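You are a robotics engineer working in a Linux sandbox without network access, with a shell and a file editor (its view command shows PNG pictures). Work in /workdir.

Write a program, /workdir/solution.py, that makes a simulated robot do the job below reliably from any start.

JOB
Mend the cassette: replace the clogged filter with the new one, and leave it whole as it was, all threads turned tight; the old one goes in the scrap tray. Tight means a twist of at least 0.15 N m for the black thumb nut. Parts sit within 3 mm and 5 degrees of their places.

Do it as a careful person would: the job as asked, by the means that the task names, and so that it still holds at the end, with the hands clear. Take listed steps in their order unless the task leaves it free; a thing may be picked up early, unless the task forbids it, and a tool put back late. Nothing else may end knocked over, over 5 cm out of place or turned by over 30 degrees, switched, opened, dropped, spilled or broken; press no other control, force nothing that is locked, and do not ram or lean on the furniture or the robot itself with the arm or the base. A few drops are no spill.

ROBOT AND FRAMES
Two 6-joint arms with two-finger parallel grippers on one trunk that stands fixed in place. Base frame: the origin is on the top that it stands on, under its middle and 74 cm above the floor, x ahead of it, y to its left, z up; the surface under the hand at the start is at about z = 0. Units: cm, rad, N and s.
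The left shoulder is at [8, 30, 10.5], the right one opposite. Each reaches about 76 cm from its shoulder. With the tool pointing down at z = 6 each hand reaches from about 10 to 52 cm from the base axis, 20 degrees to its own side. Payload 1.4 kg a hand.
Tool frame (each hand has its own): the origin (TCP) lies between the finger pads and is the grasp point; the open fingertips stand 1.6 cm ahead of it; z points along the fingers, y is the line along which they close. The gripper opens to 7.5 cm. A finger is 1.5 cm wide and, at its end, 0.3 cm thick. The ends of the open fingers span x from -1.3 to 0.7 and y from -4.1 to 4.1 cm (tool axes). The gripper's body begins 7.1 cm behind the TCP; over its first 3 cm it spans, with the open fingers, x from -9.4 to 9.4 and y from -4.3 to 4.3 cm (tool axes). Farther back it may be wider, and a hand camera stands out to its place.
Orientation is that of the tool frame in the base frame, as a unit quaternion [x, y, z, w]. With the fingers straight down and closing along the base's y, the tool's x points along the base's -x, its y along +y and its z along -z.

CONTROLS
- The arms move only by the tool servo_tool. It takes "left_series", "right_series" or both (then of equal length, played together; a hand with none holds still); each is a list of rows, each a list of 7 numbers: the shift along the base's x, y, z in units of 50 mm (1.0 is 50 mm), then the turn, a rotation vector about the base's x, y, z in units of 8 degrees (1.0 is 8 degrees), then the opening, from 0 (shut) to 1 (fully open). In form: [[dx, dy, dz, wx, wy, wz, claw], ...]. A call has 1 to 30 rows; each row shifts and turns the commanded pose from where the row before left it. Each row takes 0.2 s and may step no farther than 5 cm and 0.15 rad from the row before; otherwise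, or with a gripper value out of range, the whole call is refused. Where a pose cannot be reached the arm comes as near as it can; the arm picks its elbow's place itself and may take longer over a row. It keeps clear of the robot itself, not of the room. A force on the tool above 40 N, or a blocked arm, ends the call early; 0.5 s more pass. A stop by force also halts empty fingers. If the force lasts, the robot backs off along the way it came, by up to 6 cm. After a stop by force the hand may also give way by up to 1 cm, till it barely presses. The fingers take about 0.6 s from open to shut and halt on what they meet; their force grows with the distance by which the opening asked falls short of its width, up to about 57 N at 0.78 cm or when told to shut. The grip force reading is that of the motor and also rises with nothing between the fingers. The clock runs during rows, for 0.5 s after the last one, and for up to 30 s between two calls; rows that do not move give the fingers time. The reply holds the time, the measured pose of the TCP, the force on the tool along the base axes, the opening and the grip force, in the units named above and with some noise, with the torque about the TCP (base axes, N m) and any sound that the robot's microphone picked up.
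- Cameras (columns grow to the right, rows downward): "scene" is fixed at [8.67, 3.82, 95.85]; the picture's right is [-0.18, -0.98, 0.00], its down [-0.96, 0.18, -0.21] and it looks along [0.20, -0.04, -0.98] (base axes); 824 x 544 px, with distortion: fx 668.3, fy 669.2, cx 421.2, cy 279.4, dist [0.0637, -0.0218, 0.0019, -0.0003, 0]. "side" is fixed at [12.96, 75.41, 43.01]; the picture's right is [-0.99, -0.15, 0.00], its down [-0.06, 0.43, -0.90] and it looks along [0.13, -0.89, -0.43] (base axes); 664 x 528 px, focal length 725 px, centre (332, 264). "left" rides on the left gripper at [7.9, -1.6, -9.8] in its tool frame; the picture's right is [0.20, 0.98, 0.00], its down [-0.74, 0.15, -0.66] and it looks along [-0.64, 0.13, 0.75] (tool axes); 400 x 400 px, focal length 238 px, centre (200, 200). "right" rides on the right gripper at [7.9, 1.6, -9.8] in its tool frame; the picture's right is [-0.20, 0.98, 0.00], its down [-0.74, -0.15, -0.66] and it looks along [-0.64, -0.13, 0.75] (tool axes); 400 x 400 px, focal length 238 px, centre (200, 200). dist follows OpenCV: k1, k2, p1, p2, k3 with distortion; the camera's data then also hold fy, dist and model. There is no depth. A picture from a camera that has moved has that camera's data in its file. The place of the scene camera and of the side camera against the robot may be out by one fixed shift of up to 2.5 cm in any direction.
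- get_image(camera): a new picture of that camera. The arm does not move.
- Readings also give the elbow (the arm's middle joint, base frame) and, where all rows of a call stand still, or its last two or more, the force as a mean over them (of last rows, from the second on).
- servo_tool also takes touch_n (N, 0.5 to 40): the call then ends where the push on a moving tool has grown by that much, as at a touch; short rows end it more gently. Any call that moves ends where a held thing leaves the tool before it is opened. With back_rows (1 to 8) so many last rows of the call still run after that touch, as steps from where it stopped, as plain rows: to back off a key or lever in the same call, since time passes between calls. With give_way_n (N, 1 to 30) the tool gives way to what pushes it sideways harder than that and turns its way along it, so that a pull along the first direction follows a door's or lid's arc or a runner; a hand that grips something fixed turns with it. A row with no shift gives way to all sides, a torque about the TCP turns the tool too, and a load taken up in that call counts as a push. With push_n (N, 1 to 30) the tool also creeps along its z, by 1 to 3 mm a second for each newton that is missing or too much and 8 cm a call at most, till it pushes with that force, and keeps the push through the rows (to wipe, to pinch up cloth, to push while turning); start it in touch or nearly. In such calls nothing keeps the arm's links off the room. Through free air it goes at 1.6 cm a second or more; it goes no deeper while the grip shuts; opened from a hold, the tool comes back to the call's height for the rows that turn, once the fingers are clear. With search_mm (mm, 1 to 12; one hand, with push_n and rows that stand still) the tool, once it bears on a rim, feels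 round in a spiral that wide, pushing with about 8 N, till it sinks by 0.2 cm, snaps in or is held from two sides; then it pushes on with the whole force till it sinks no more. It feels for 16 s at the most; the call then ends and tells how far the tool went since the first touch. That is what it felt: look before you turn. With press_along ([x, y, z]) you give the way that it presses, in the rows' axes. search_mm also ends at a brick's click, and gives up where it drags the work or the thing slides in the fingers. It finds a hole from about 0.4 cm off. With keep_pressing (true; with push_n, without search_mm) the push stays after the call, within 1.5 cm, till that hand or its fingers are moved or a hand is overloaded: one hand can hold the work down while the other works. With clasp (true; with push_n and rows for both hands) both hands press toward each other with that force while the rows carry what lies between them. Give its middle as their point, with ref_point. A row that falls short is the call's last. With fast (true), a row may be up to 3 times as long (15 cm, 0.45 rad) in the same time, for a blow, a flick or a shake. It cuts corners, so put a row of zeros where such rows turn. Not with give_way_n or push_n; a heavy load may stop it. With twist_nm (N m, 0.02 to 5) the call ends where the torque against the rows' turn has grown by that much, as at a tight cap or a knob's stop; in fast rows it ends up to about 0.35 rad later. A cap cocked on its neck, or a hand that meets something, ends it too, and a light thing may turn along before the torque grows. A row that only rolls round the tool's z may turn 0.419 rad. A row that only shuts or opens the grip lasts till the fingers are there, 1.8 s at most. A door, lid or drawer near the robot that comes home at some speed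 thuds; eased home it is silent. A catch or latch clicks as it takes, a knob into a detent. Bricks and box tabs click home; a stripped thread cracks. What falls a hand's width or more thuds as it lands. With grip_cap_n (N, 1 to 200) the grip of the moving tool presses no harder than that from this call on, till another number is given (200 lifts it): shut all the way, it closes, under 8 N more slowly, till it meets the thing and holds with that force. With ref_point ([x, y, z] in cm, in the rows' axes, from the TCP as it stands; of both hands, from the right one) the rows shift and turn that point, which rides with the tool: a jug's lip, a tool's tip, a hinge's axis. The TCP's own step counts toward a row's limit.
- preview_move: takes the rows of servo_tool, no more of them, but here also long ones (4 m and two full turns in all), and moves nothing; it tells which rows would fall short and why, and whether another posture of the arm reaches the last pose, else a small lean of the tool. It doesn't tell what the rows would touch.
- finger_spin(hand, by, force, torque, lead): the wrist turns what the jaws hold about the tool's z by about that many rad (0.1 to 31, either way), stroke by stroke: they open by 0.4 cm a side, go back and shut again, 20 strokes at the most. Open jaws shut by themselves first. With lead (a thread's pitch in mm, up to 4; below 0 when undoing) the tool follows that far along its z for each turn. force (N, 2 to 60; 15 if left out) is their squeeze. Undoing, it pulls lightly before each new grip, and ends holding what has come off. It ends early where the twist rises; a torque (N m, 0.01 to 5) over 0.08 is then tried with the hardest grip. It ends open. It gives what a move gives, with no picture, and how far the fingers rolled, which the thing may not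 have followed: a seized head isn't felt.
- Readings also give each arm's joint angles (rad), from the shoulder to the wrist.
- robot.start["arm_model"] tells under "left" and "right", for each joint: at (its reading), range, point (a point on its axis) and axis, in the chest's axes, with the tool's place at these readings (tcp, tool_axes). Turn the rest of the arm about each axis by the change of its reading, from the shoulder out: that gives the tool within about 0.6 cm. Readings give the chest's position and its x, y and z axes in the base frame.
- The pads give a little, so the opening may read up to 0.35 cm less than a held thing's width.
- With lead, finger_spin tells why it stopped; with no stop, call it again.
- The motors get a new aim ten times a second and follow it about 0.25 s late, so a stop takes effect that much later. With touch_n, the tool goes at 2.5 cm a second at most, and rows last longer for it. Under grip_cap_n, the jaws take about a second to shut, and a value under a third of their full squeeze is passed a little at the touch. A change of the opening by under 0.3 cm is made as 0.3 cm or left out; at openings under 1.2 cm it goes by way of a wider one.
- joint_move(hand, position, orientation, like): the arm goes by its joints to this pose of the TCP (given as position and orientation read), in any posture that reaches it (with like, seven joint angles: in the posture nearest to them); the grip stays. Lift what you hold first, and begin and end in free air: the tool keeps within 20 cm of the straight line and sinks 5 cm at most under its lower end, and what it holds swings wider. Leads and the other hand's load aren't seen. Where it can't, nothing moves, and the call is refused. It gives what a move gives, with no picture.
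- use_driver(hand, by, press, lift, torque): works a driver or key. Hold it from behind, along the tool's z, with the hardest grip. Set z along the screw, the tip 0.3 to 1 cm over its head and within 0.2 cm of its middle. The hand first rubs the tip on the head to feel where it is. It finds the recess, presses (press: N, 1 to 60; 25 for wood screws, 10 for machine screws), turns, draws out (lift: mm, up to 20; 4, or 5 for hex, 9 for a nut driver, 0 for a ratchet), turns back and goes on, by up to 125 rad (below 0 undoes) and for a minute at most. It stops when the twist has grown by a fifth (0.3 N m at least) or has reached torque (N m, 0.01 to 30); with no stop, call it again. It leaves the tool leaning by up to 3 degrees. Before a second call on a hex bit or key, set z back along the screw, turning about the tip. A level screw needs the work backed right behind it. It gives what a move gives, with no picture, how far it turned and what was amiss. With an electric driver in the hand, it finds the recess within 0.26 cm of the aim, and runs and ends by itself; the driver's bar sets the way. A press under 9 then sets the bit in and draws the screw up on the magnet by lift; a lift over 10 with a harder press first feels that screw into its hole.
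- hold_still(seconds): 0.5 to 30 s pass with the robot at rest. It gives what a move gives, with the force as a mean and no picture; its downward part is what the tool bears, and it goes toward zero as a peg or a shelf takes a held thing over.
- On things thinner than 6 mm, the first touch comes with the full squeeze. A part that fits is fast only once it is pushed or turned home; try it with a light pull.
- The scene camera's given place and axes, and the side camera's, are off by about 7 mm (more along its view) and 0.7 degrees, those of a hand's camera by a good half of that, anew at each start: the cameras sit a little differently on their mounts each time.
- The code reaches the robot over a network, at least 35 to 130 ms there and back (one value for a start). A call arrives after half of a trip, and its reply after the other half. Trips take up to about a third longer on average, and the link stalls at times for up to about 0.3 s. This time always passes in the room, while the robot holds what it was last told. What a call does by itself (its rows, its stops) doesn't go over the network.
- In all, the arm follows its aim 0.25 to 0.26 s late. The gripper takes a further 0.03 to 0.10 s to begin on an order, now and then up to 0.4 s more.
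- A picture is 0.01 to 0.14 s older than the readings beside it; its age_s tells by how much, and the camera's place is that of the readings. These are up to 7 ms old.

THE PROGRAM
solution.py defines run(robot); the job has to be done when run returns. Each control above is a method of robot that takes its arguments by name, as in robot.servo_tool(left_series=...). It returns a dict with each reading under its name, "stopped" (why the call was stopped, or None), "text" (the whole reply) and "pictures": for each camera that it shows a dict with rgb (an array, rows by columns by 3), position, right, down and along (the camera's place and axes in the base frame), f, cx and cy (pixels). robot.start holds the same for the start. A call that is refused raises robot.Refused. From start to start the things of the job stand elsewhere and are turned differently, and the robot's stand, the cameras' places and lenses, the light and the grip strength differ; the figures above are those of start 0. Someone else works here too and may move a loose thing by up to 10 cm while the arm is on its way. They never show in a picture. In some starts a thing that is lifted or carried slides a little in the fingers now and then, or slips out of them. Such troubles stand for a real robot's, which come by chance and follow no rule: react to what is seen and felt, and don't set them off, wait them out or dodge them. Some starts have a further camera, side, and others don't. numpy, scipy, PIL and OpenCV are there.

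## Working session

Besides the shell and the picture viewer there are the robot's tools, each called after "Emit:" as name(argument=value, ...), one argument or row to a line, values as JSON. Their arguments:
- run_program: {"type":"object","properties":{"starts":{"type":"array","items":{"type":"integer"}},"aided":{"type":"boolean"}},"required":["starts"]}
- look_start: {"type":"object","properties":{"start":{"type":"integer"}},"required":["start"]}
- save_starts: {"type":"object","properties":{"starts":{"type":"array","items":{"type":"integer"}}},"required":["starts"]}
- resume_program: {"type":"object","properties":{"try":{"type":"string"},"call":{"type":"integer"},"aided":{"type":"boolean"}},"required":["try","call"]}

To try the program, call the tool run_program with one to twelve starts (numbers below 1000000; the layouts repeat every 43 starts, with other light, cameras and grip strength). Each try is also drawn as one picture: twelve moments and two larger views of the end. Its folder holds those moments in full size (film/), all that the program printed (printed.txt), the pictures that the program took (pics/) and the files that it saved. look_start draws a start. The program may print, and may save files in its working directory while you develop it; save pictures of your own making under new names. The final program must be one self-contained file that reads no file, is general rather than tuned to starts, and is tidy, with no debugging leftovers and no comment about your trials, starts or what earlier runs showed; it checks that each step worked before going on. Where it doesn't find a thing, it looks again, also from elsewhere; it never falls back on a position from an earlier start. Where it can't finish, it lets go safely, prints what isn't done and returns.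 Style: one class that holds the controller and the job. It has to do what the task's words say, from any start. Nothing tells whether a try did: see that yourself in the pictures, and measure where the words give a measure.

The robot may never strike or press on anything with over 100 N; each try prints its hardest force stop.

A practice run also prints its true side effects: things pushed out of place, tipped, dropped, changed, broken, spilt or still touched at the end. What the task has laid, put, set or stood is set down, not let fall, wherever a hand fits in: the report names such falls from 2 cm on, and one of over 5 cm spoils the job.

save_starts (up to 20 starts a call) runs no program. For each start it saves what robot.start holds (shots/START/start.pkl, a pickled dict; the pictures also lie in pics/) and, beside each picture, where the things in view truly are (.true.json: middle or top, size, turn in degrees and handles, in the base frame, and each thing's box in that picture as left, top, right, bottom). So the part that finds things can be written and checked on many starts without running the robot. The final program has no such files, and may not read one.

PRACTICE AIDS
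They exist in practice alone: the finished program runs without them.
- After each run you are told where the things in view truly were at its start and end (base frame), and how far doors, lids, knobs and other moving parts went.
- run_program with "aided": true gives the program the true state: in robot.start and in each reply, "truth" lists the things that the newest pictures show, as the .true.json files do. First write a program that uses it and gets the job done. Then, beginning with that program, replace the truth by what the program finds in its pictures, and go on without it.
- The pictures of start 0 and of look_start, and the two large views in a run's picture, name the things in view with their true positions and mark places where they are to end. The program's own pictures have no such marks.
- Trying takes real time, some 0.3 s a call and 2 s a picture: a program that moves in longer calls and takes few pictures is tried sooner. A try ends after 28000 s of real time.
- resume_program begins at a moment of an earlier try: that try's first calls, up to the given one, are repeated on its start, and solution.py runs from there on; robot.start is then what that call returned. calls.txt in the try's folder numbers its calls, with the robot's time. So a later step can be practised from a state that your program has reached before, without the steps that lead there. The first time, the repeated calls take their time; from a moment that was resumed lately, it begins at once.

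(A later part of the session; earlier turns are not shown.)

View /workdir/w/m0.png

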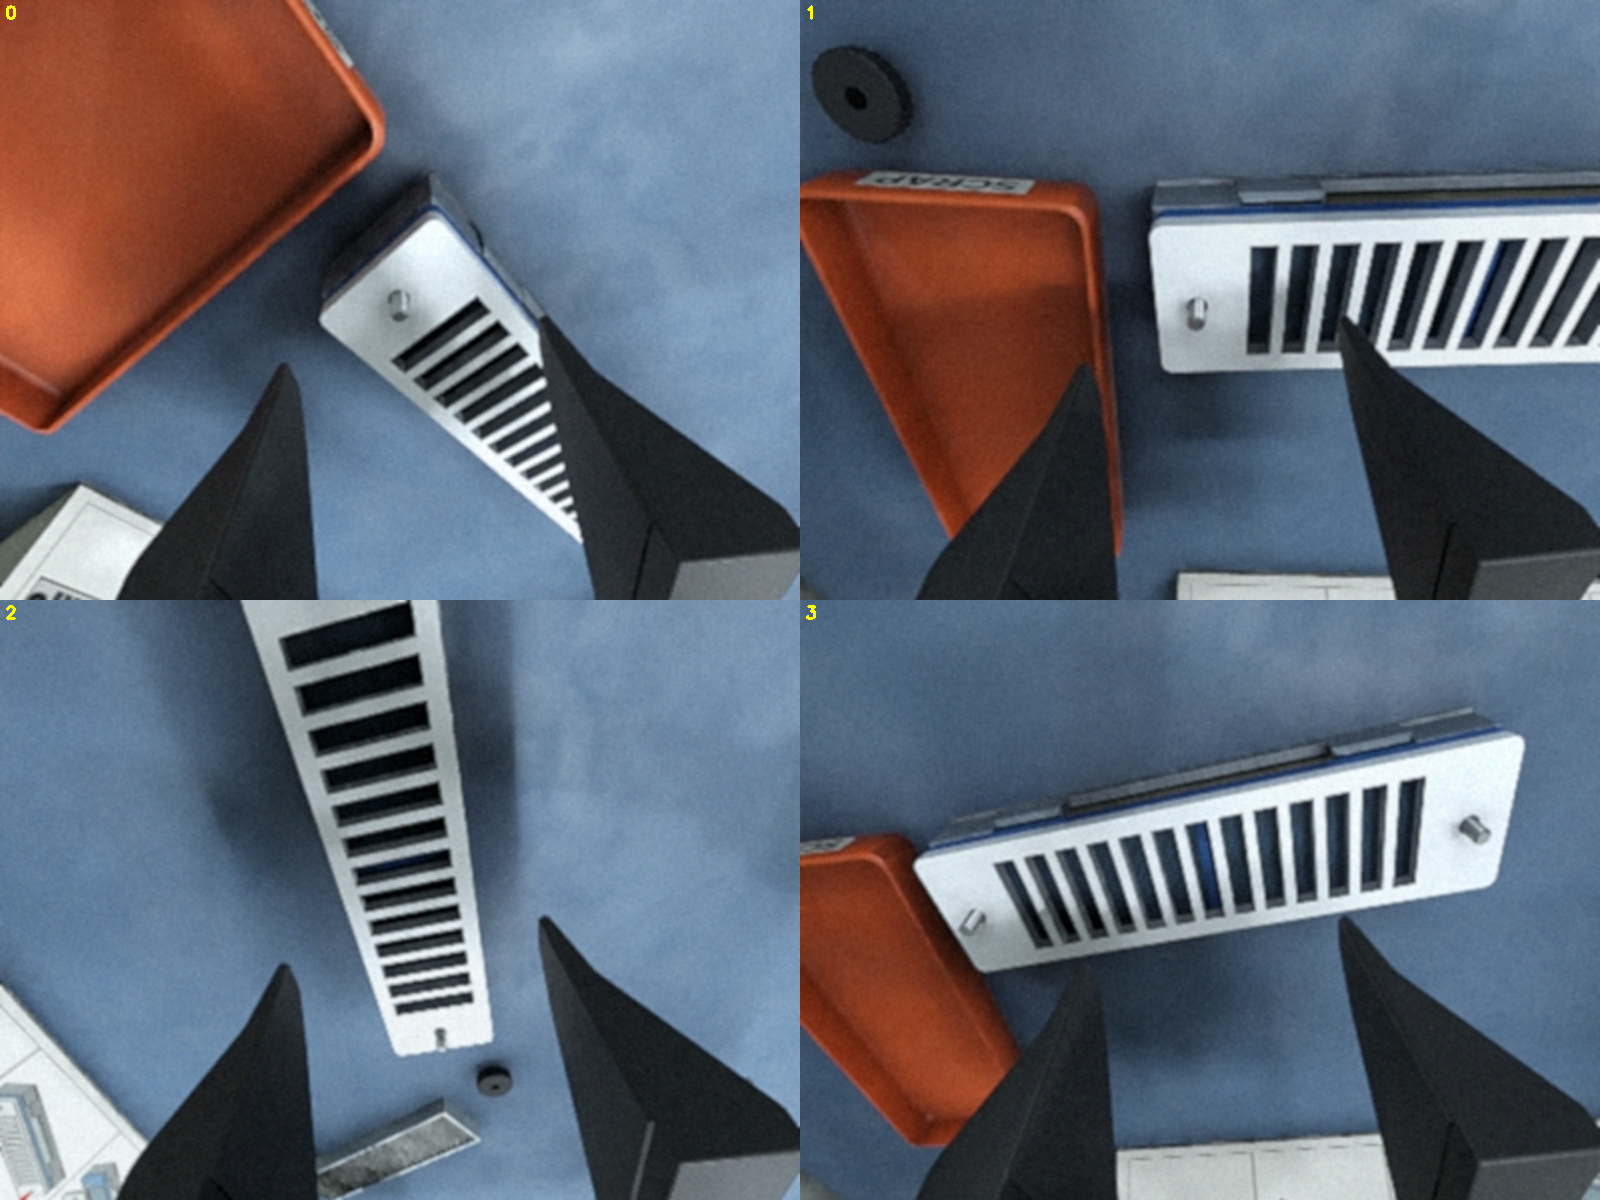

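```bash
cd /workdir; ls; ls w runs; cat w/kin.py; cat w/base.py; cat w/base2.py; cat w/base3.py
```

```text
pics
runs
shots
solution.py
start0
w
runs:
004_start0
005_start24
005_start26
005_start41
005_start7
006_start0
007_start0
008_start0
009_start0
010_start0
011_start0

w:
a.png
base.py
base2.py
base3.py
e1.py
e2.py
e3.py
e4.py
e5.py
e6.py
e7.py
e8.py
fing.pkl
fing.py
kin.py
m0.png
m1.png
mk.sh
mont.py
sum.py
sum.txt
sum2.py
t1.py
t2.py
t3.py
t4.py
t5.py
vis0.py
import numpy as np, pickle
from scipy.spatial.transform import Rotation as Rot
class Kin:
    def __init__(s,m,chest=(0,0,10.5)):
        s.idx=[0,1,3,4,5,6]
        s.at=np.array(m['at'])[s.idx]; s.rng=np.array(m['range'])[s.idx]
        s.pt=np.array(m['point'])[s.idx]+chest; s.ax=np.array(m['axis'])[s.idx]
        s.ax/=np.linalg.norm(s.ax,axis=1)[:,None]
        s.tcp=np.array(m['tcp'])+chest
        s.R0=Rot.from_matrix(np.array(m['tool_axes']).T).as_matrix()
    def fk(s,q,full=False):
        R=np.eye(3);t=np.zeros(3);P=[];A=[]
        for i in range(6):
            p=R@s.pt[i]+t;a=R@s.ax[i];P.append(p);A.append(a)
            d=Rot.from_rotvec(a*(q[i]-s.at[i])).as_matrix()
            R=d@R;t=d@(t-p)+p
        if full: return R@s.tcp+t,R@s.R0,np.array(P),np.array(A)
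        return R@s.tcp+t,R@s.R0
    def ik(s,p,R,q=None,it=40):
        q=s.at.copy() if q is None else q.copy()
        for k in range(it):
            p1,R1,P,A=s.fk(q,True)
            e=np.r_[p-p1,20*Rot.from_matrix(R@R1.T).as_rotvec()]
            if np.abs(e).max()<1e-3:break
            J=np.r_[np.cross(A,p1-P).T,20*A.T]
            dq=np.linalg.solve(J.T@J+0.5*np.eye(6),J.T@e)
            dq*=min(1,0.5/np.abs(dq).max())
            q=np.clip(q+dq,s.rng[:,0],s.rng[:,1])
        return q,np.linalg.norm(e)
if __name__=='__main__':
    d=pickle.load(open('shots/0/start.pkl','rb'))
    k=Kin(d['arm_model']['left'])
    np.set_printoptions(precision=2,suppress=True,linewidth=150)
    print(k.fk(np.array([0,0,np.pi/2,0,np.pi/2,0]),True))
    D=np.diag([-1.,1,-1])
    for z in (1,5,10,15,20,25,30):
        ok=[r for r in range(5,70) if k.ik(np.array([6+r,30,z]),D)[1]<0.05]
        print(z,ok[:1],ok[-1:])
    for r in (12,20,30,40,45,50):
        print(r,k.ik(np.array([6+r,30,5]),D))
import numpy as np, pickle, cv2, time, os
from scipy.spatial.transform import Rotation as Rot
np.set_printoptions(precision=2,suppress=True,linewidth=170)
def Rz(a): return Rot.from_rotvec([0,0,a]).as_matrix()
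DOWN=np.diag([-1.,1,-1])
def tool_R(heading,lean=0):
    return Rz(heading)@Rot.from_rotvec([0,-lean,0]).as_matrix()@DOWN
class X:
    def __init__(s,robot):
        s.r=robot; s.last=robot.start; s.log=[]; s.open={'left':1,'right':1}
        for h in s.open: s.open[h]=min(1,robot.start[h+'_finger_gap']/7.5)
    def call(s,name,tag='',**k):
        o=getattr(s.r,name)(**k)
        if 'left_position' in o: s.last=o
        s.log.append((name,tag,k,o))
        return o
    def pose(s,h):
        return np.array(s.last[h+'_position']),Rot.from_quat(s.last[h+'_orientation']).as_matrix()
    def show(s,h,tag=''):
        o=s.last;p,R=s.pose(h)
        print(f"{tag:12s} t={o['time_s']:.1f}",p,'z',np.degrees(R[:2,2]),'head %.1f'%np.degrees(np.arctan2(-R[1,0],-R[0,0])),'F',np.array(o[h+'_contact_force']),'T',np.array(o[h+'_wrist_torque']),'gap',o[h+'_finger_gap'],o[h+'_finger_force'],o['stopped'],list(o.get('pictures',{})))
    def rel(s,h,d,w=(0,0,0),g=None,step=2.5,still=0,tag='',**k):
        if g is not None: s.open[h]=g
        d=np.array(d,float);w=np.array(w,float)
        n=max(1,int(np.ceil(np.linalg.norm(d)/step)),int(np.ceil(np.linalg.norm(w)/0.12)))
        rows=[list(d/n/5)+list(np.degrees(w)/n/8)+[s.open[h]]]*n+[[0]*6+[s.open[h]]]*still
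        rows=[[float(v) for v in r] for r in rows]
        while rows:
            o=s.call('servo_tool',tag,**{h+'_series':rows[:30]},**k);rows=rows[30:]
        return o
    def go(s,h,p,R,**k):
        p0,R0=s.pose(h)
        return s.rel(h,np.array(p)-p0,Rot.from_matrix(R@R0.T).as_rotvec(),**k)
    def pic(s,c,tag=''):
        return s.call('get_image',tag,camera=c)
    def save(s):
        pickle.dump((s.r.start,s.log),open('log.pkl','wb'))
    def truth(s,name):
        return [t for t in s.r.start['truth'] if t['name']==name]
def run(robot):
    x=X(robot)
    try: exp(x)
    finally: x.save()
HE=T_(Rot.from_matrix([[0.2026,-0.7385,-0.6431],[0.9793,0.1531,0.1327],[0,-0.6566,0.7542]]).as_matrix(),(7.865,-1.627,-9.766))
PIC=dict(f=237.7,cx=200,cy=200)
FV=np.array([[0.70,-2.43,-5.22,0.69,-0.68,-1.01,-1,14],[0.66,-0.65,-0.5,0.65,-0.36,1.15,-1,5],[0.66,-0.22,1.56,0.64,-0.08,1.54,-1,2],[-0.76,0.04,1.07,-6.16,-0.3,-4.88,-1,18],
[-5.07,0.2,-3.69,-0.81,-0.04,1.08,1,14],[-0.45,-0.01,1.45,0.3,0,1.53,1,3],[0.64,0.08,1.54,0.66,0.22,1.56,1,2],[0.67,0.34,1.15,0.66,0.77,-1.15,1,7],[0.67,0.92,-1.54,0.68,2.23,-4.69,1,12],[0.59,2.39,-4.95,0.56,2.44,-6.7,1,8],[0.07,-2.5,-7.05,0.05,-0.37,-7.05,0,8]])
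def finger_edges(gap):
    out=[]
    for r in FV:
        d=(r[3:6]-r[:3])/np.linalg.norm(r[3:6]-r[:3])
        for t in np.linspace(0,1,int(r[7])):
            p=r[:3]*(1-t)+r[3:6]*t+[0,r[6]*gap/2,0];n=np.cross(p-HE[:3,3],d)
            out.append(np.r_[p,d,n/np.linalg.norm(n)])
    return np.array(out)
def calib(pic,h):
    img=np.ascontiguousarray(pic['rgb'][:,::-1] if h=='right' else pic['rgb'])[...,2].astype(np.float32)
    b=cv2.GaussianBlur(np.log(img+10),(0,0),1.5);gy,gx=np.gradient(b);T=inv(HE);E=finger_edges(7.5)
    Y=E[:,:3]@T[:3,:3].T+T[:3,3];u=proj(PIC,T,E[:,:3]);t=proj(PIC,T,E[:,:3]+.01*E[:,3:6])-u;t/=np.linalg.norm(t,axis=1)[:,None];n=np.c_[-t[:,1],t[:,0]]
    G=np.stack(np.meshgrid(np.arange(-.8,.81,.08),np.arange(-.8,.81,.08),np.arange(-1.5,1.51,.15)),-1).reshape(-1,3).astype(np.float32)
    Z=Y[None].astype(np.float32)+G[:,None];uv=np.clip(np.rint(Z[...,:2]/Z[...,2:]*237.7+199.5),0,399).astype(int)
    sc=np.clip(-(gx[uv[...,1],uv[...,0]]*n[:,0]+gy[uv[...,1],uv[...,0]]*n[:,1]),-.03,.08).sum(1)
    c=np.r_[G[sc.argmax()],0,0,0]
    cam=lambda c:T_(Rot.from_rotvec(c[3:]).as_matrix(),c[:3])@inv(HE)
    P=np.diag(1/np.array([.25,.25,.5,.0045,.0045,.0045])**2)*0.3**2
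    for r in (4,3,2,2):
        u,n,d,g,ok=measure(img,PIC,cam(c),E,r);tgt=(u*n).sum(1)+d
        for it in range(5):
            T=cam(c);Y=E[:,:3]@T[:3,:3].T+T[:3,3];res=tgt-(proj(PIC,T,E[:,:3])*n).sum(1)
            a=237.7*np.c_[n/Y[:,2:],-(n*Y[:,:2]).sum(1)/Y[:,2]**2];J=np.c_[a,np.cross(Y,a)]
            w=ok*np.minimum(g/25,1)/(1+(res/(r*0.2))**2)**2
            c=c+np.linalg.solve(J.T@(J*w[:,None])+P,J.T@(w*res)-P@c)
    H=inv(cam(c))
    if h=='right': H=np.diag([1,-1,1,1.])@H@np.diag([-1,1,1,1.])
    return H,c,(ok&(abs(res)<.6)).mean()
GR=grille(1.3,0.9,4.2)
def nominal(h): return HE if h=='left' else np.diag([1,-1,1,1.])@HE@np.diag([-1,1,1,1.])
_out=open('dbg.txt','a')
def print(*a):
    _out.write(' '.join(str(v) for v in a)+'\n');_out.flush()
class Y(X):
    def setup(s,he=None):
        s.he={}
        for h in ('left','right'):
            s.he[h],c,q=calib((pickle.load(open(f'/workdir/shots/{he}/start.pkl','rb')) if he is not None else s.r.start)['pictures'][h],h)
        s.E={'left':np.eye(4),'right':np.eye(4)}
    def read(s,h): return toolT(s.last,h)
    def true(s,h): return s.E[h]@s.read(h)
    def look(s,h,W,model=None,tag='look',dxs=(0,)):
        p=s.pic(h,tag)['pictures'][h]
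        T0=inv(s.true(h)@s.he[h])@W
        best=None
        for dx in dxs:
            r=fit(p,T0@T_(p=(dx,0,0)),grille2(T0) if model is None else model(T0),(6,4,3,2,2,2))
            if best is None or r[1]>best[1]: best=r
        tool=W@inv(best[0])@inv(s.he[h]);s.E[h]=tool@inv(s.read(h))
        print(tag,best[1],best[2],'%.2f'%best[3],'dp',tool[:3,3]-s.read(h)[:3,3],err6(s.E[h])[3:],'in W',(inv(W)@tool)[:3,3],np.degrees((inv(W)@tool)[:2,2]))
    def to(s,h,T,n=4,tol=0.06,**k):
        for i in range(n):
            G=inv(s.E[h])@T;e=err6(inv(G)@s.read(h))
            if i and np.linalg.norm(e[:3])<tol and np.linalg.norm(e[3:])<0.5: break
            s.go(h,G[:3,3],G[:3,:3],**k)
        if s.last['stopped'] or np.linalg.norm(err6(inv(G)@s.read(h))[:3])>.3: print('to',i,err6(inv(G)@s.read(h)),s.last['stopped'])
    def tr(s,*names):
        o=s.log[-1][3]
        print('   truth',[(t['name'][:6],*t['centre'],t['yaw'],t['tilt']) for t in o.get('truth',[]) if 'centre' in t and any(n in t['name'] for n in names)])
    def roll(s,h,a,dz=0,per=0.3,**k):
        n=int(np.ceil(abs(a)/per));z=-s.E[h][2,:3]
        rows=[[float(v) for v in list(z*dz/n/5)+list(z*np.degrees(a)/n/8)+[s.open[h]]]]*n
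        return s.call('servo_tool','roll',**{h+'_series':rows},**k)
    def setE(s,h,dp,dr):
        s.E[h]=T_(Rot.from_rotvec(np.radians(dr)).as_matrix());s.E[h][:3,3]=s.read(h)[:3,3]+dp-s.E[h][:3,:3]@s.read(h)[:3,3]
    def stroke(s,h,a,dz=0,cap=25):
        n=int(np.ceil(abs(a)/.41));z=-s.E[h][2,:3]
        r=lambda d,w,g:[float(v) for v in list(z*d/5)+list(z*np.degrees(w)/8)+[g]]
        rows=[r(0,0,0)]+[r(dz/n,a/n,0)]*n+[r(0,0,0),r(0,0,.52)]+[r(0,-a/n,.52)]*n;s.open[h]=.52
        return s.call('servo_tool','stroke',**{h+'_series':rows},grip_cap_n=cap)
    def said(s,o):
        print('   >>',{k:v for k,v in o.items() if not k.startswith(('left_','right_','chest','left j','right j')) and k not in('text','truth','pictures')})
def run(robot):
    x=Y(robot)
    try: exp(x)
    finally: x.save()
```

```bash
cd /workdir; cat w/vis0.py; cat w/mk.sh; cat w/mont.py; cat shots/0/pics/*scene*.true.json | head -120
```

```text
import numpy as np, cv2, pickle
from scipy.spatial.transform import Rotation as Rot
from scipy.ndimage import map_coordinates
np.set_printoptions(precision=2,suppress=True,linewidth=170)
def T_(R=np.eye(3),p=(0,0,0)):
    T=np.eye(4);T[:3,:3]=R;T[:3,3]=p;return T
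def inv(T): return T_(T[:3,:3].T,-T[:3,:3].T@T[:3,3])
def Rz(a): return Rot.from_rotvec([0,0,a]).as_matrix()
def camT(p):
    return T_(Rot.from_matrix(np.c_[p['right'],p['down'],p['along']]).as_matrix(),p['position'])
def proj(pic,T,X):
    Y=X@T[:3,:3].T+T[:3,3]
    return Y[:,:2]/Y[:,2:]*pic['f']+[pic['cx']-.5,pic['cy']-.5]
def rectify(pic,T,x0,x1,y0,y1,z,res=0.02):
    gx,gy=np.meshgrid(np.arange(x0,x1,res),np.arange(y1,y0,-res))
    uv=proj(pic,T,np.c_[gx.ravel(),gy.ravel(),np.full(gx.size,z)]).astype(np.float32)
    return cv2.remap(pic['rgb'][...,::-1],uv[:,0].reshape(gx.shape),uv[:,1].reshape(gx.shape),cv2.INTER_CUBIC)
def load(run):
    import glob
    return pickle.load(open(glob.glob(f'/workdir/runs/{run}*/log.pkl')[0],'rb'))
def pics(run):
    st,log=load(run);last=st;out=[]
    for n,tag,k,o in log:
        if 'left_position' in o: last=o
        if n=='get_image': out.append((tag,k['camera'],o['pictures'][k['camera']],last,o))
    return st,out
def toolT(o,h): return T_(Rot.from_quat(o[h+'_orientation']).as_matrix(),o[h+'_position'])

def rect_edges(cx,cy,lx,ly,z,sign,step=0.4,margin=0.15):
    """points, tangents, and direction towards the dark side"""
    out=[]
    for ax,(L,Wd) in enumerate(((lx,ly),(ly,lx))):
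        n=max(1,int((L-2*margin)/step)+1)
        for s in (-1,1):
            for t in (np.linspace(-L/2+margin,L/2-margin,n) if n>1 else [0]):
                p=[0,0,z];p[ax]=t;p[1-ax]=s*Wd/2;p[0]+=cx;p[1]+=cy
                tg=[0,0,0];tg[ax]=1;nn=[0,0,0];nn[1-ax]=s*sign
                out.append(p+tg+nn)
    return np.array(out,float)
def grille(pitch=1.3,sw=0.85,sl=4.1,z=4.3,L=22.8,Wd=5.6):
    E=[rect_edges(0,0,L,Wd,z,1,0.5,0.6)]
    for i in range(-6,7): E.append(rect_edges(i*pitch,0,sw,sl,z,-1,0.6,0.3))
    return np.vstack(E)
def plate_outline(T,L=22.8,Wd=5.6,z0=3.5,z1=4.3):
    E=rect_edges(0,0,L,Wd,z1,1,0.5,0.6);c=inv(T)[:3,3]
    E[((c-E[:,:3])*E[:,6:9]).sum(1)>0,2]=z0
    return E
def grille2(T): return np.vstack([plate_outline(T)]+[rect_edges(i*1.3,0,.9,4.2,4.3,-1,0.6,0.3) for i in range(-6,7)])
def measure(img,pic,T,E,reach):
    X=E[:,:3]
    u=proj(pic,T,X);t=proj(pic,T,X+0.01*E[:,3:6])-u;t/=np.linalg.norm(t,axis=1)[:,None]
    n=np.c_[-t[:,1],t[:,0]]
    n*=np.sign(((proj(pic,T,X+0.01*E[:,6:9])-u)*n).sum(1))[:,None]
    s=np.arange(-reach-1,reach+1.01,0.25)
    prof=0
    for k in (-1,0,1):
        pts=u[:,None]+n[:,None]*s[None,:,None]+k*t[:,None]
        prof=prof+map_coordinates(img,[pts[...,1],pts[...,0]],order=1,mode='nearest')/3
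    g=-(prof[:,4:]-prof[:,:-4]);s=s[2:-2]
    sc=g*np.exp(-0.5*(s/(reach))**2)
    k=np.clip(sc[:,2:-2].argmax(1)+2,2,len(s)-3);i=np.arange(len(k))
    a,b,c=g[i,k-2],g[i,k],g[i,k+2]
    d=s[k]+0.5*np.clip(0.5*(a-c)/np.minimum(a-2*b+c,-1e-6),-1,1)
    ok=(u>3).all(1)&(u<396).all(1)&(b>8)
    return u,n,d,b,ok
def fit(pic,T,E,reaches=(6,4,3,2,2),mask=None):
    img=pic['rgb'].astype(np.float32).min(2)
    T=T.copy();bias=0
    for r in reaches:
        u,n,d,g,ok=measure(img,pic,T,E,r)
        tgt=((u*n).sum(1)+d)
        for it in range(6):
            Y=E[:,:3]@T[:3,:3].T+T[:3,3]
            u=proj(pic,T,E[:,:3]);res=tgt-(u*n).sum(1)-bias
            a=pic['f']*np.c_[n/Y[:,2:],-(n*Y[:,:2]).sum(1)/Y[:,2]**2]
            J=np.c_[a,np.cross(Y,a),np.ones(len(a))]
            w=ok*np.minimum(g/40,1)/(1+(res/(r*0.2))**2)**2
            x=np.linalg.solve(J.T@(J*w[:,None])+np.diag([.1,.1,.1,10,10,10,10]),J.T@(w*res))
            T=T_(Rot.from_rotvec(x[3:6]).as_matrix(),x[:3])@T;bias+=x[6]
    inl=ok&(abs(res)<0.7)
    return T,inl.sum(),ok.sum(),np.sqrt((res[inl]**2).mean()),bias,res,inl
def err6(T): return np.r_[T[:3,3],np.degrees(Rot.from_matrix(T[:3,:3]).as_rotvec())]
#!/bin/bash
cd /workdir/w; cat vis0.py base.py base2.py base3.py $1 > ../solution.py
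import cv2,sys,numpy as np
def mont(files,out,cols,scale=1.0,labels=None):
    ims=[]
    for i,f in enumerate(files):
        im=cv2.imread(f) if isinstance(f,str) else f
        if im is None: im=np.zeros((100,100,3),np.uint8)
        im=cv2.resize(im,None,fx=scale,fy=scale,interpolation=cv2.INTER_AREA if scale<1 else cv2.INTER_CUBIC)
        cv2.putText(im,str(labels[i]) if labels else (f[-30:] if isinstance(f,str) else str(i)),(5,18),0,0.55,(0,255,255),2)
        ims.append(im)
    h=max(i.shape[0] for i in ims);w=max(i.shape[1] for i in ims)
    rows=(len(ims)+cols-1)//cols
    M=np.zeros((rows*h,cols*w,3),np.uint8)
    for i,im in enumerate(ims): M[i//cols*h:i//cols*h+im.shape[0],i%cols*w:i%cols*w+im.shape[1]]=im
    cv2.imwrite(out,M)
if __name__=='__main__':
    mont(sys.argv[4:],sys.argv[1],int(sys.argv[2]),float(sys.argv[3]))
{"time_s": 0.0, "things": [{"name": "cassette frame", "centre": [27.4, 0.0, 2.8], "size": [22.8, 6.0, 5.6], "yaw": -112.0, "tilt": 0, "foot_top_z": [0.0, 5.6], "box": [345, 261, 506, 322]}, {"name": "carbon pad", "centre": [27.4, 0.0, 0.7], "size": [16.8, 5.0, 0.8], "yaw": -112.0, "tilt": 0, "foot_top_z": [0.3, 1.1], "box": [387, 293, 464, 310]}, {"name": "new filter", "centre": [32.1, 24.4, 0.8], "size": [16.8, 5.0, 1.6], "yaw": -151.0, "tilt": 0, "foot_top_z": [0.0, 1.6], "box": [203, 229, 306, 341]}, {"name": "dust screen", "centre": [27.4, 0.0, 3.1], "size": [22.8, 5.6, 0.8], "yaw": -112.0, "tilt": 0, "foot_top_z": [2.7, 3.5], "box": [345, 255, 506, 317]}, {"name": "grille", "centre": [27.4, 0.0, 3.9], "size": [22.8, 5.6, 0.8], "yaw": -112.0, "tilt": 0, "foot_top_z": [3.5, 4.3], "box": [344, 244, 514, 316]}, {"name": "black thumb nut", "centre": [31.2, 9.3, 5.0], "size": [2.6, 2.6, 1.4], "yaw": -112.0, "tilt": 0, "foot_top_z": [4.3, 5.7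], "box": [348, 254, 367, 274]}, {"name": "black thumb nut", "centre": [23.5, -9.2, 5.0], "size": [2.6, 2.6, 1.4], "yaw": -112.0, "tilt": 0, "foot_top_z": [4.3, 5.7], "box": [491, 283, 511, 302]}, {"name": "clogged filter", "centre": [27.4, 0.0, 1.9], "size": [16.8, 5.0, 1.6], "yaw": -112.0, "tilt": 0, "foot_top_z": [1.1, 2.7]}, {"name": "scrap tray", "top": [33.5, -22.3, 0.4], "size": [9.0, 20.4], "yaw": -94.0}, {"name": "scrap tray", "centre": [33.5, -22.3, 1.4], "size": [10.0, 21.5, 2.8], "yaw": -94.0, "tilt": 0, "foot_top_z": [0.0, 2.8], "box": [527, 138, 622, 292]}, {"name": "battery lid", "centre": [33.7, 44.2, 1.7], "size": [3.1, 5.4, 0.2], "yaw": -90.0, "tilt": 0, "foot_top_z": [1.6, 1.8]}, {"name": "parts board", "centre": [27.9, 49.2, 0.8], "size": [18.4, 20.0, 1.6], "yaw": -90.0, "tilt": 0, "foot_top_z": [0.0, 1.6], "box": [2, 266, 143, 435]}, {"name": "circuit board", "centre": [30.9, 54.3, 2.1], "size": [4.6, 10.9, 1.0], "yaw": -92.0, "tilt": 0, "foot_top_z": [1.6, 2.6], "box": [16, 342, 39, 375]}, {"name": "filter cassette leaflet", "centre": [60.8, 6.0, 13.3], "size": [42.0, 19.3, 26.5], "yaw": -92.0, "tilt": 0, "foot_top_z": [0.0, 26.5], "box": [153, -3, 497, 159]}, {"name": "key mat", "centre": [21.1, 54.4, 1.2], "size": [5.0, 5.6, 0.8], "yaw": -90.0, "tilt": 0, "foot_top_z": [0.8, 1.6], "box": [21, 382, 62, 429]}, {"name": "remote control leaflet", "centre": [53.3, 66.0, 13.3], "size": [42.0, 19.3, 26.5], "yaw": -90.0, "tilt": 0, "foot_top_z": [0.0, 26.5], "box": [-10, 64, 45, 253]}]}
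```

View /workdir/start0/pics/000_scene.png

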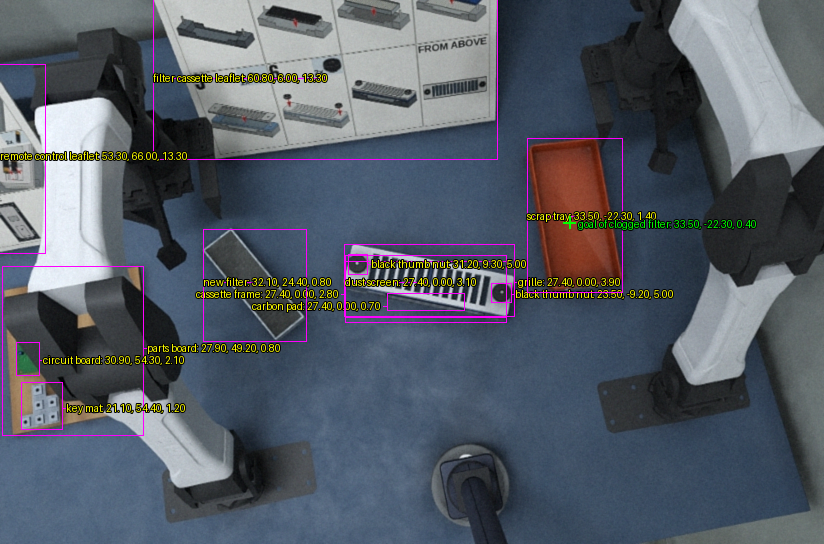

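View /workdir/start0/pics/000_side.png

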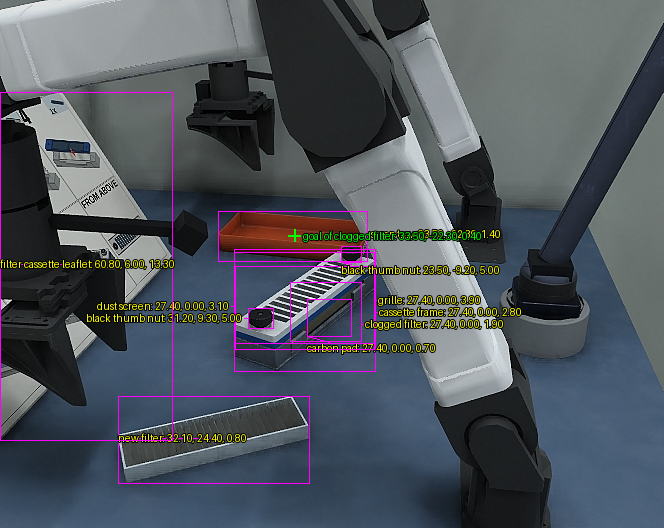

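```bash
cd /workdir; cat w/e8.py; cat w/e7.py; cat w/sum.txt | head -70; cat w/sum2.py
```

```text
def exp(x):
    x.setup(0);h='right'
    W=T_(Rz(np.radians(-103)),(28.8,-1.2,0))
    x.setE(h,[.41,-.51,-.18],[-2.44,-1.01,-2.28])
    at=lambda a,b,z,hd=0:W@T_(tool_R(np.radians(hd)),(a,b,z))
    x.look(h,W)
    z=6.15
    for i in range(12):
        x.to(h,at(10,0,z,42),2,tol=.15)
        o=x.stroke(h,-3.7,-.059);z=min(z+.059,6.75);x.show(h)
        x.look(h,W);x.tr('nut','frame')
    x.to(h,at(10,0,z,42),3,tol=.1)
    x.rel(h,(0,0,0),g=0,grip_cap_n=25)
    x.rel(h,(0,0,3),step=.5);x.look(h,W);x.tr('nut','frame')
    x.to(h,T_(tool_R(0),(18,-20,9)),1)
    x.to(h,T_(tool_R(0),(18,-20,2.1)),3)
    x.rel(h,(0,0,-.3))
    x.rel(h,(0,0,0),g=.6,still=1);x.rel(h,(0,0,8));x.pic(h);x.tr('nut')
    for a in [(10,0,9,150),(10,0,9,100),(0,0,12,180),(0,0,12,90)]:
        x.to(h,at(*a),2,g=1);x.look(h,W)
def exp(x):
    x.setup(0);h='left';x.open[h]=0
    W=T_(Rz(np.radians(-103)),(28.8,-1.2,0))
    x.E[h]=T_(Rot.from_rotvec(np.radians([.8,1,0])).as_matrix());x.E[h][:3,3]=x.read(h)[:3,3]+[0,.4,-.2]-x.E[h][:3,:3]@x.read(h)[:3,3]
    at=lambda a,b,z,hd=0:W@T_(tool_R(np.radians(hd)),(a,b,z))
    x.look(h,W);x.tr('nut','frame')
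    x.to(h,at(-10,0,8,165),4,tol=.05);x.look(h,W);x.tr('nut','frame')
    x.to(h,at(-10,0,7.7,165),4,tol=.05);x.look(h,W);x.tr('nut','frame')
    for i in range(4):
        x.rel(h,(0,0,-.25));x.show(h,'down');x.look(h,W);x.tr('nut','frame')
    for i in range(8):
        o=x.roll(h,.4,0.006,per=.4);x.show(h);x.said(o)
        x.pic(h);x.tr('nut','frame')
0 ['scene', 'right', 'left', 'side'] [39.76, 29.44, 11.57] [39.81, -29.46, 12.07] [0.01, -0.0, 10.51] [ 8.67  3.82 95.85]
     battery lid [33.7, 44.2, 1.7] [3.1, 5.4, 0.2] -90.0
     black thumb nut [23.5, -9.2, 5.0] [2.6, 2.6, 1.4] -112.0
     black thumb nut [31.2, 9.3, 5.0] [2.6, 2.6, 1.4] -112.0
     carbon pad [27.4, 0.0, 0.7] [16.8, 5.0, 0.8] -112.0
     cassette frame [27.4, 0.0, 2.8] [22.8, 6.0, 5.6] -112.0
     circuit board [30.9, 54.3, 2.1] [4.6, 10.9, 1.0] -92.0
     clogged filter [27.4, 0.0, 1.9] [16.8, 5.0, 1.6] -112.0
     dust screen [27.4, 0.0, 3.1] [22.8, 5.6, 0.8] -112.0
     filter cassette leaflet [60.8, 6.0, 13.3] [42.0, 19.3, 26.5] -92.0
     grille [27.4, 0.0, 3.9] [22.8, 5.6, 0.8] -112.0
     key mat [21.1, 54.4, 1.2] [5.0, 5.6, 0.8] -90.0
     new filter [32.1, 24.4, 0.8] [16.8, 5.0, 1.6] -151.0
     parts board [27.9, 49.2, 0.8] [18.4, 20.0, 1.6] -90.0
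     remote control leaflet [53.3, 66.0, 13.3] [42.0, 19.3, 26.5] -90.0
     scrap tray [33.5, -22.3, 1.4] [10.0, 21.5, 2.8] -94.0
1 ['scene', 'right', 'left', 'side'] [39.88, 29.39, 11.39] [39.85, -29.48, 12.08] [-0.0, -0.01, 10.5] [ -3.21 -15.9   92.91]
     battery lid [38.7, 34.2, 1.7] [3.1, 5.4, 0.2] -90.0
     black battery [31.9, 32.0, 1.5] [1.0, 4.4, 1.0] -90.0
     black battery [31.9, 36.4, 1.5] [1.0, 4.4, 1.0] -90.0
     black thumb nut [26.5, 1.6, 5.0] [2.6, 2.6, 1.4] -161.0
     black thumb nut [45.4, 8.1, 5.0] [2.6, 2.6, 1.4] -161.0
     carbon pad [36.0, 4.9, 0.7] [16.8, 5.0, 0.8] -161.0
     cassette frame [36.0, 4.9, 2.8] [22.8, 6.0, 5.6] -161.0
     circuit board [35.9, 44.3, 2.1] [4.6, 10.9, 1.0] -92.0
     clogged filter [36.0, 4.9, 1.9] [16.8, 5.0, 1.6] -161.0
     dust screen [36.0, 4.9, 3.1] [22.8, 5.6, 0.8] -161.0
     grille [36.0, 4.9, 3.9] [22.8, 5.6, 0.8] -161.0
     infrared window [25.3, 34.2, 1.4] [2.9, 0.8, 1.2] -87.0
     new filter [29.4, 18.8, 0.8] [16.8, 5.0, 1.6] -21.0
     parts board [32.9, 39.2, 0.8] [18.4, 20.0, 1.6] -90.0
     scrap tray [32.8, -24.4, 1.4] [10.0, 21.5, 2.8] -28.0
2 ['scene', 'right', 'left', 'side'] [39.67, 29.54, 11.61] [39.72, -29.46, 12.17] [0.0, 0.03, 10.5] [ 1.22 -0.65 93.66]
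     battery lid [38.7, 39.2, 1.7] [3.1, 5.4, 0.2] -90.0
     black battery [31.9, 37.0, 1.5] [1.0, 4.4, 1.0] -90.0
     black battery [31.9, 41.4, 1.5] [1.0, 4.4, 1.0] -90.0
     black thumb nut [21.3, 5.0, 5.0] [2.6, 2.6, 1.4] -82.0
     black thumb nut [24.1, -14.8, 5.0] [2.6, 2.6, 1.4] -82.0
     carbon pad [22.7, -4.9, 0.7] [16.8, 5.0, 0.8] -82.0
     cassette frame [22.7, -4.9, 2.8] [22.8, 6.0, 5.6] -82.0
     circuit board [35.9, 49.3, 2.1] [4.6, 10.9, 1.0] -92.0
     clogged filter [22.7, -4.9, 1.9] [16.8, 5.0, 1.6] -82.0
     dust screen [22.7, -4.9, 3.1] [22.8, 5.6, 0.8] -82.0
     grille [22.7, -4.9, 3.9] [22.8, 5.6, 0.8] -82.0
     infrared window [25.3, 39.2, 1.4] [2.9, 0.8, 1.2] -87.0
     new filter [40.8, 18.0, 0.8] [16.8, 5.0, 1.6] -45.0
     parts board [32.9, 44.2, 0.8] [18.4, 20.0, 1.6] -90.0
     scrap tray [26.6, -28.1, 1.4] [10.0, 21.5, 2.8] -109.0
3 ['scene', 'right', 'left', 'side'] [39.84, 29.44, 11.54] [39.87, -29.49, 12.08] [0.01, -0.01, 10.53] [ 6.33 -7.45 97.06]
     battery lid [38.7, 39.2, 1.7] [3.1, 5.4, 0.2] -90.0
     black battery [31.9, 37.0, 1.5] [1.0, 4.4, 1.0] -90.0
     black battery [31.9, 41.4, 1.5] [1.0, 4.4, 1.0] -90.0
     black thumb nut [17.7, -8.6, 5.0] [2.6, 2.6, 1.4] -156.0
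     black thumb nut [35.9, -0.3, 5.0] [2.6, 2.6, 1.4] -156.0
     carbon pad [26.8, -4.4, 0.7] [16.8, 5.0, 0.8] -156.0
     cassette frame [26.8, -4.4, 2.8] [22.8, 6.0, 5.6] -156.0
     circuit board [35.9, 49.3, 2.1] [4.6, 10.9, 1.0] -92.0
     clogged filter [26.8, -4.4, 1.9] [16.8, 5.0, 1.6] -156.0
     dust screen [26.8, -4.4, 3.1] [22.8, 5.6, 0.8] -156.0
     grille [26.8, -4.4, 3.9] [22.8, 5.6, 0.8] -156.0
     infrared window [25.3, 39.2, 1.4] [2.9, 0.8, 1.2] -87.0
     new filter [27.4, 19.7, 0.8] [16.8, 5.0, 1.6] -53.0
     parts board [32.9, 44.2, 0.8] [18.4, 20.0, 1.6] -90.0
     scrap tray [25.2, -25.1, 1.4] [10.0, 21.5, 2.8] -56.0
4 ['scene', 'right', 'left', 'side'] [39.88, 29.53, 11.89] [39.66, -29.46, 12.24] [-0.0, -0.01, 10.51] [-4.98 -6.24 94.38]
     battery lid [33.7, 39.2, 1.7] [3.1, 5.4, 0.2] -90.0
     black battery [26.9, 37.0, 1.5] [1.0, 4.4, 1.0] -90.0
     black battery [26.9, 41.4, 1.5] [1.0, 4.4, 1.0] -90.0
     black thumb nut [29.0, -5.9, 5.0] [2.6, 2.6, 1.4] -126.0
     black thumb nut [40.9, 10.2, 5.0] [2.6, 2.6, 1.4] -126.0
import json,glob,pickle
import numpy as np
names=set()
for s in range(60):
    th={}
    for f in glob.glob(f'shots/{s}/pics/*.true.json'):
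        for t in json.load(open(f))['things']:
            if 'centre' in t: th[t['name']]=t; names.add((t['name'],tuple(t['size'])))
    d=pickle.load(open(f'shots/{s}/start.pkl','rb'))
    g=lambda n:(f"{th[n]['centre'][0]:5.1f} {th[n]['centre'][1]:5.1f} {th[n]['yaw']:5.0f}" if n in th else '       --        ')
    p=d['pictures']['scene']
    print(f'{s:2d}',len(d['pictures']),'|',g('cassette frame'),'|',g('new filter'),'|',g('scrap tray'),'|',g('filter cassette leaflet'),'|',g('parts board'),'|',p['rgb'].shape[:2],p['f'],p['position'], d['pictures']['left']['f'], d['pictures']['left']['rgb'].shape[:2])
for n in sorted(names): print(n)
```

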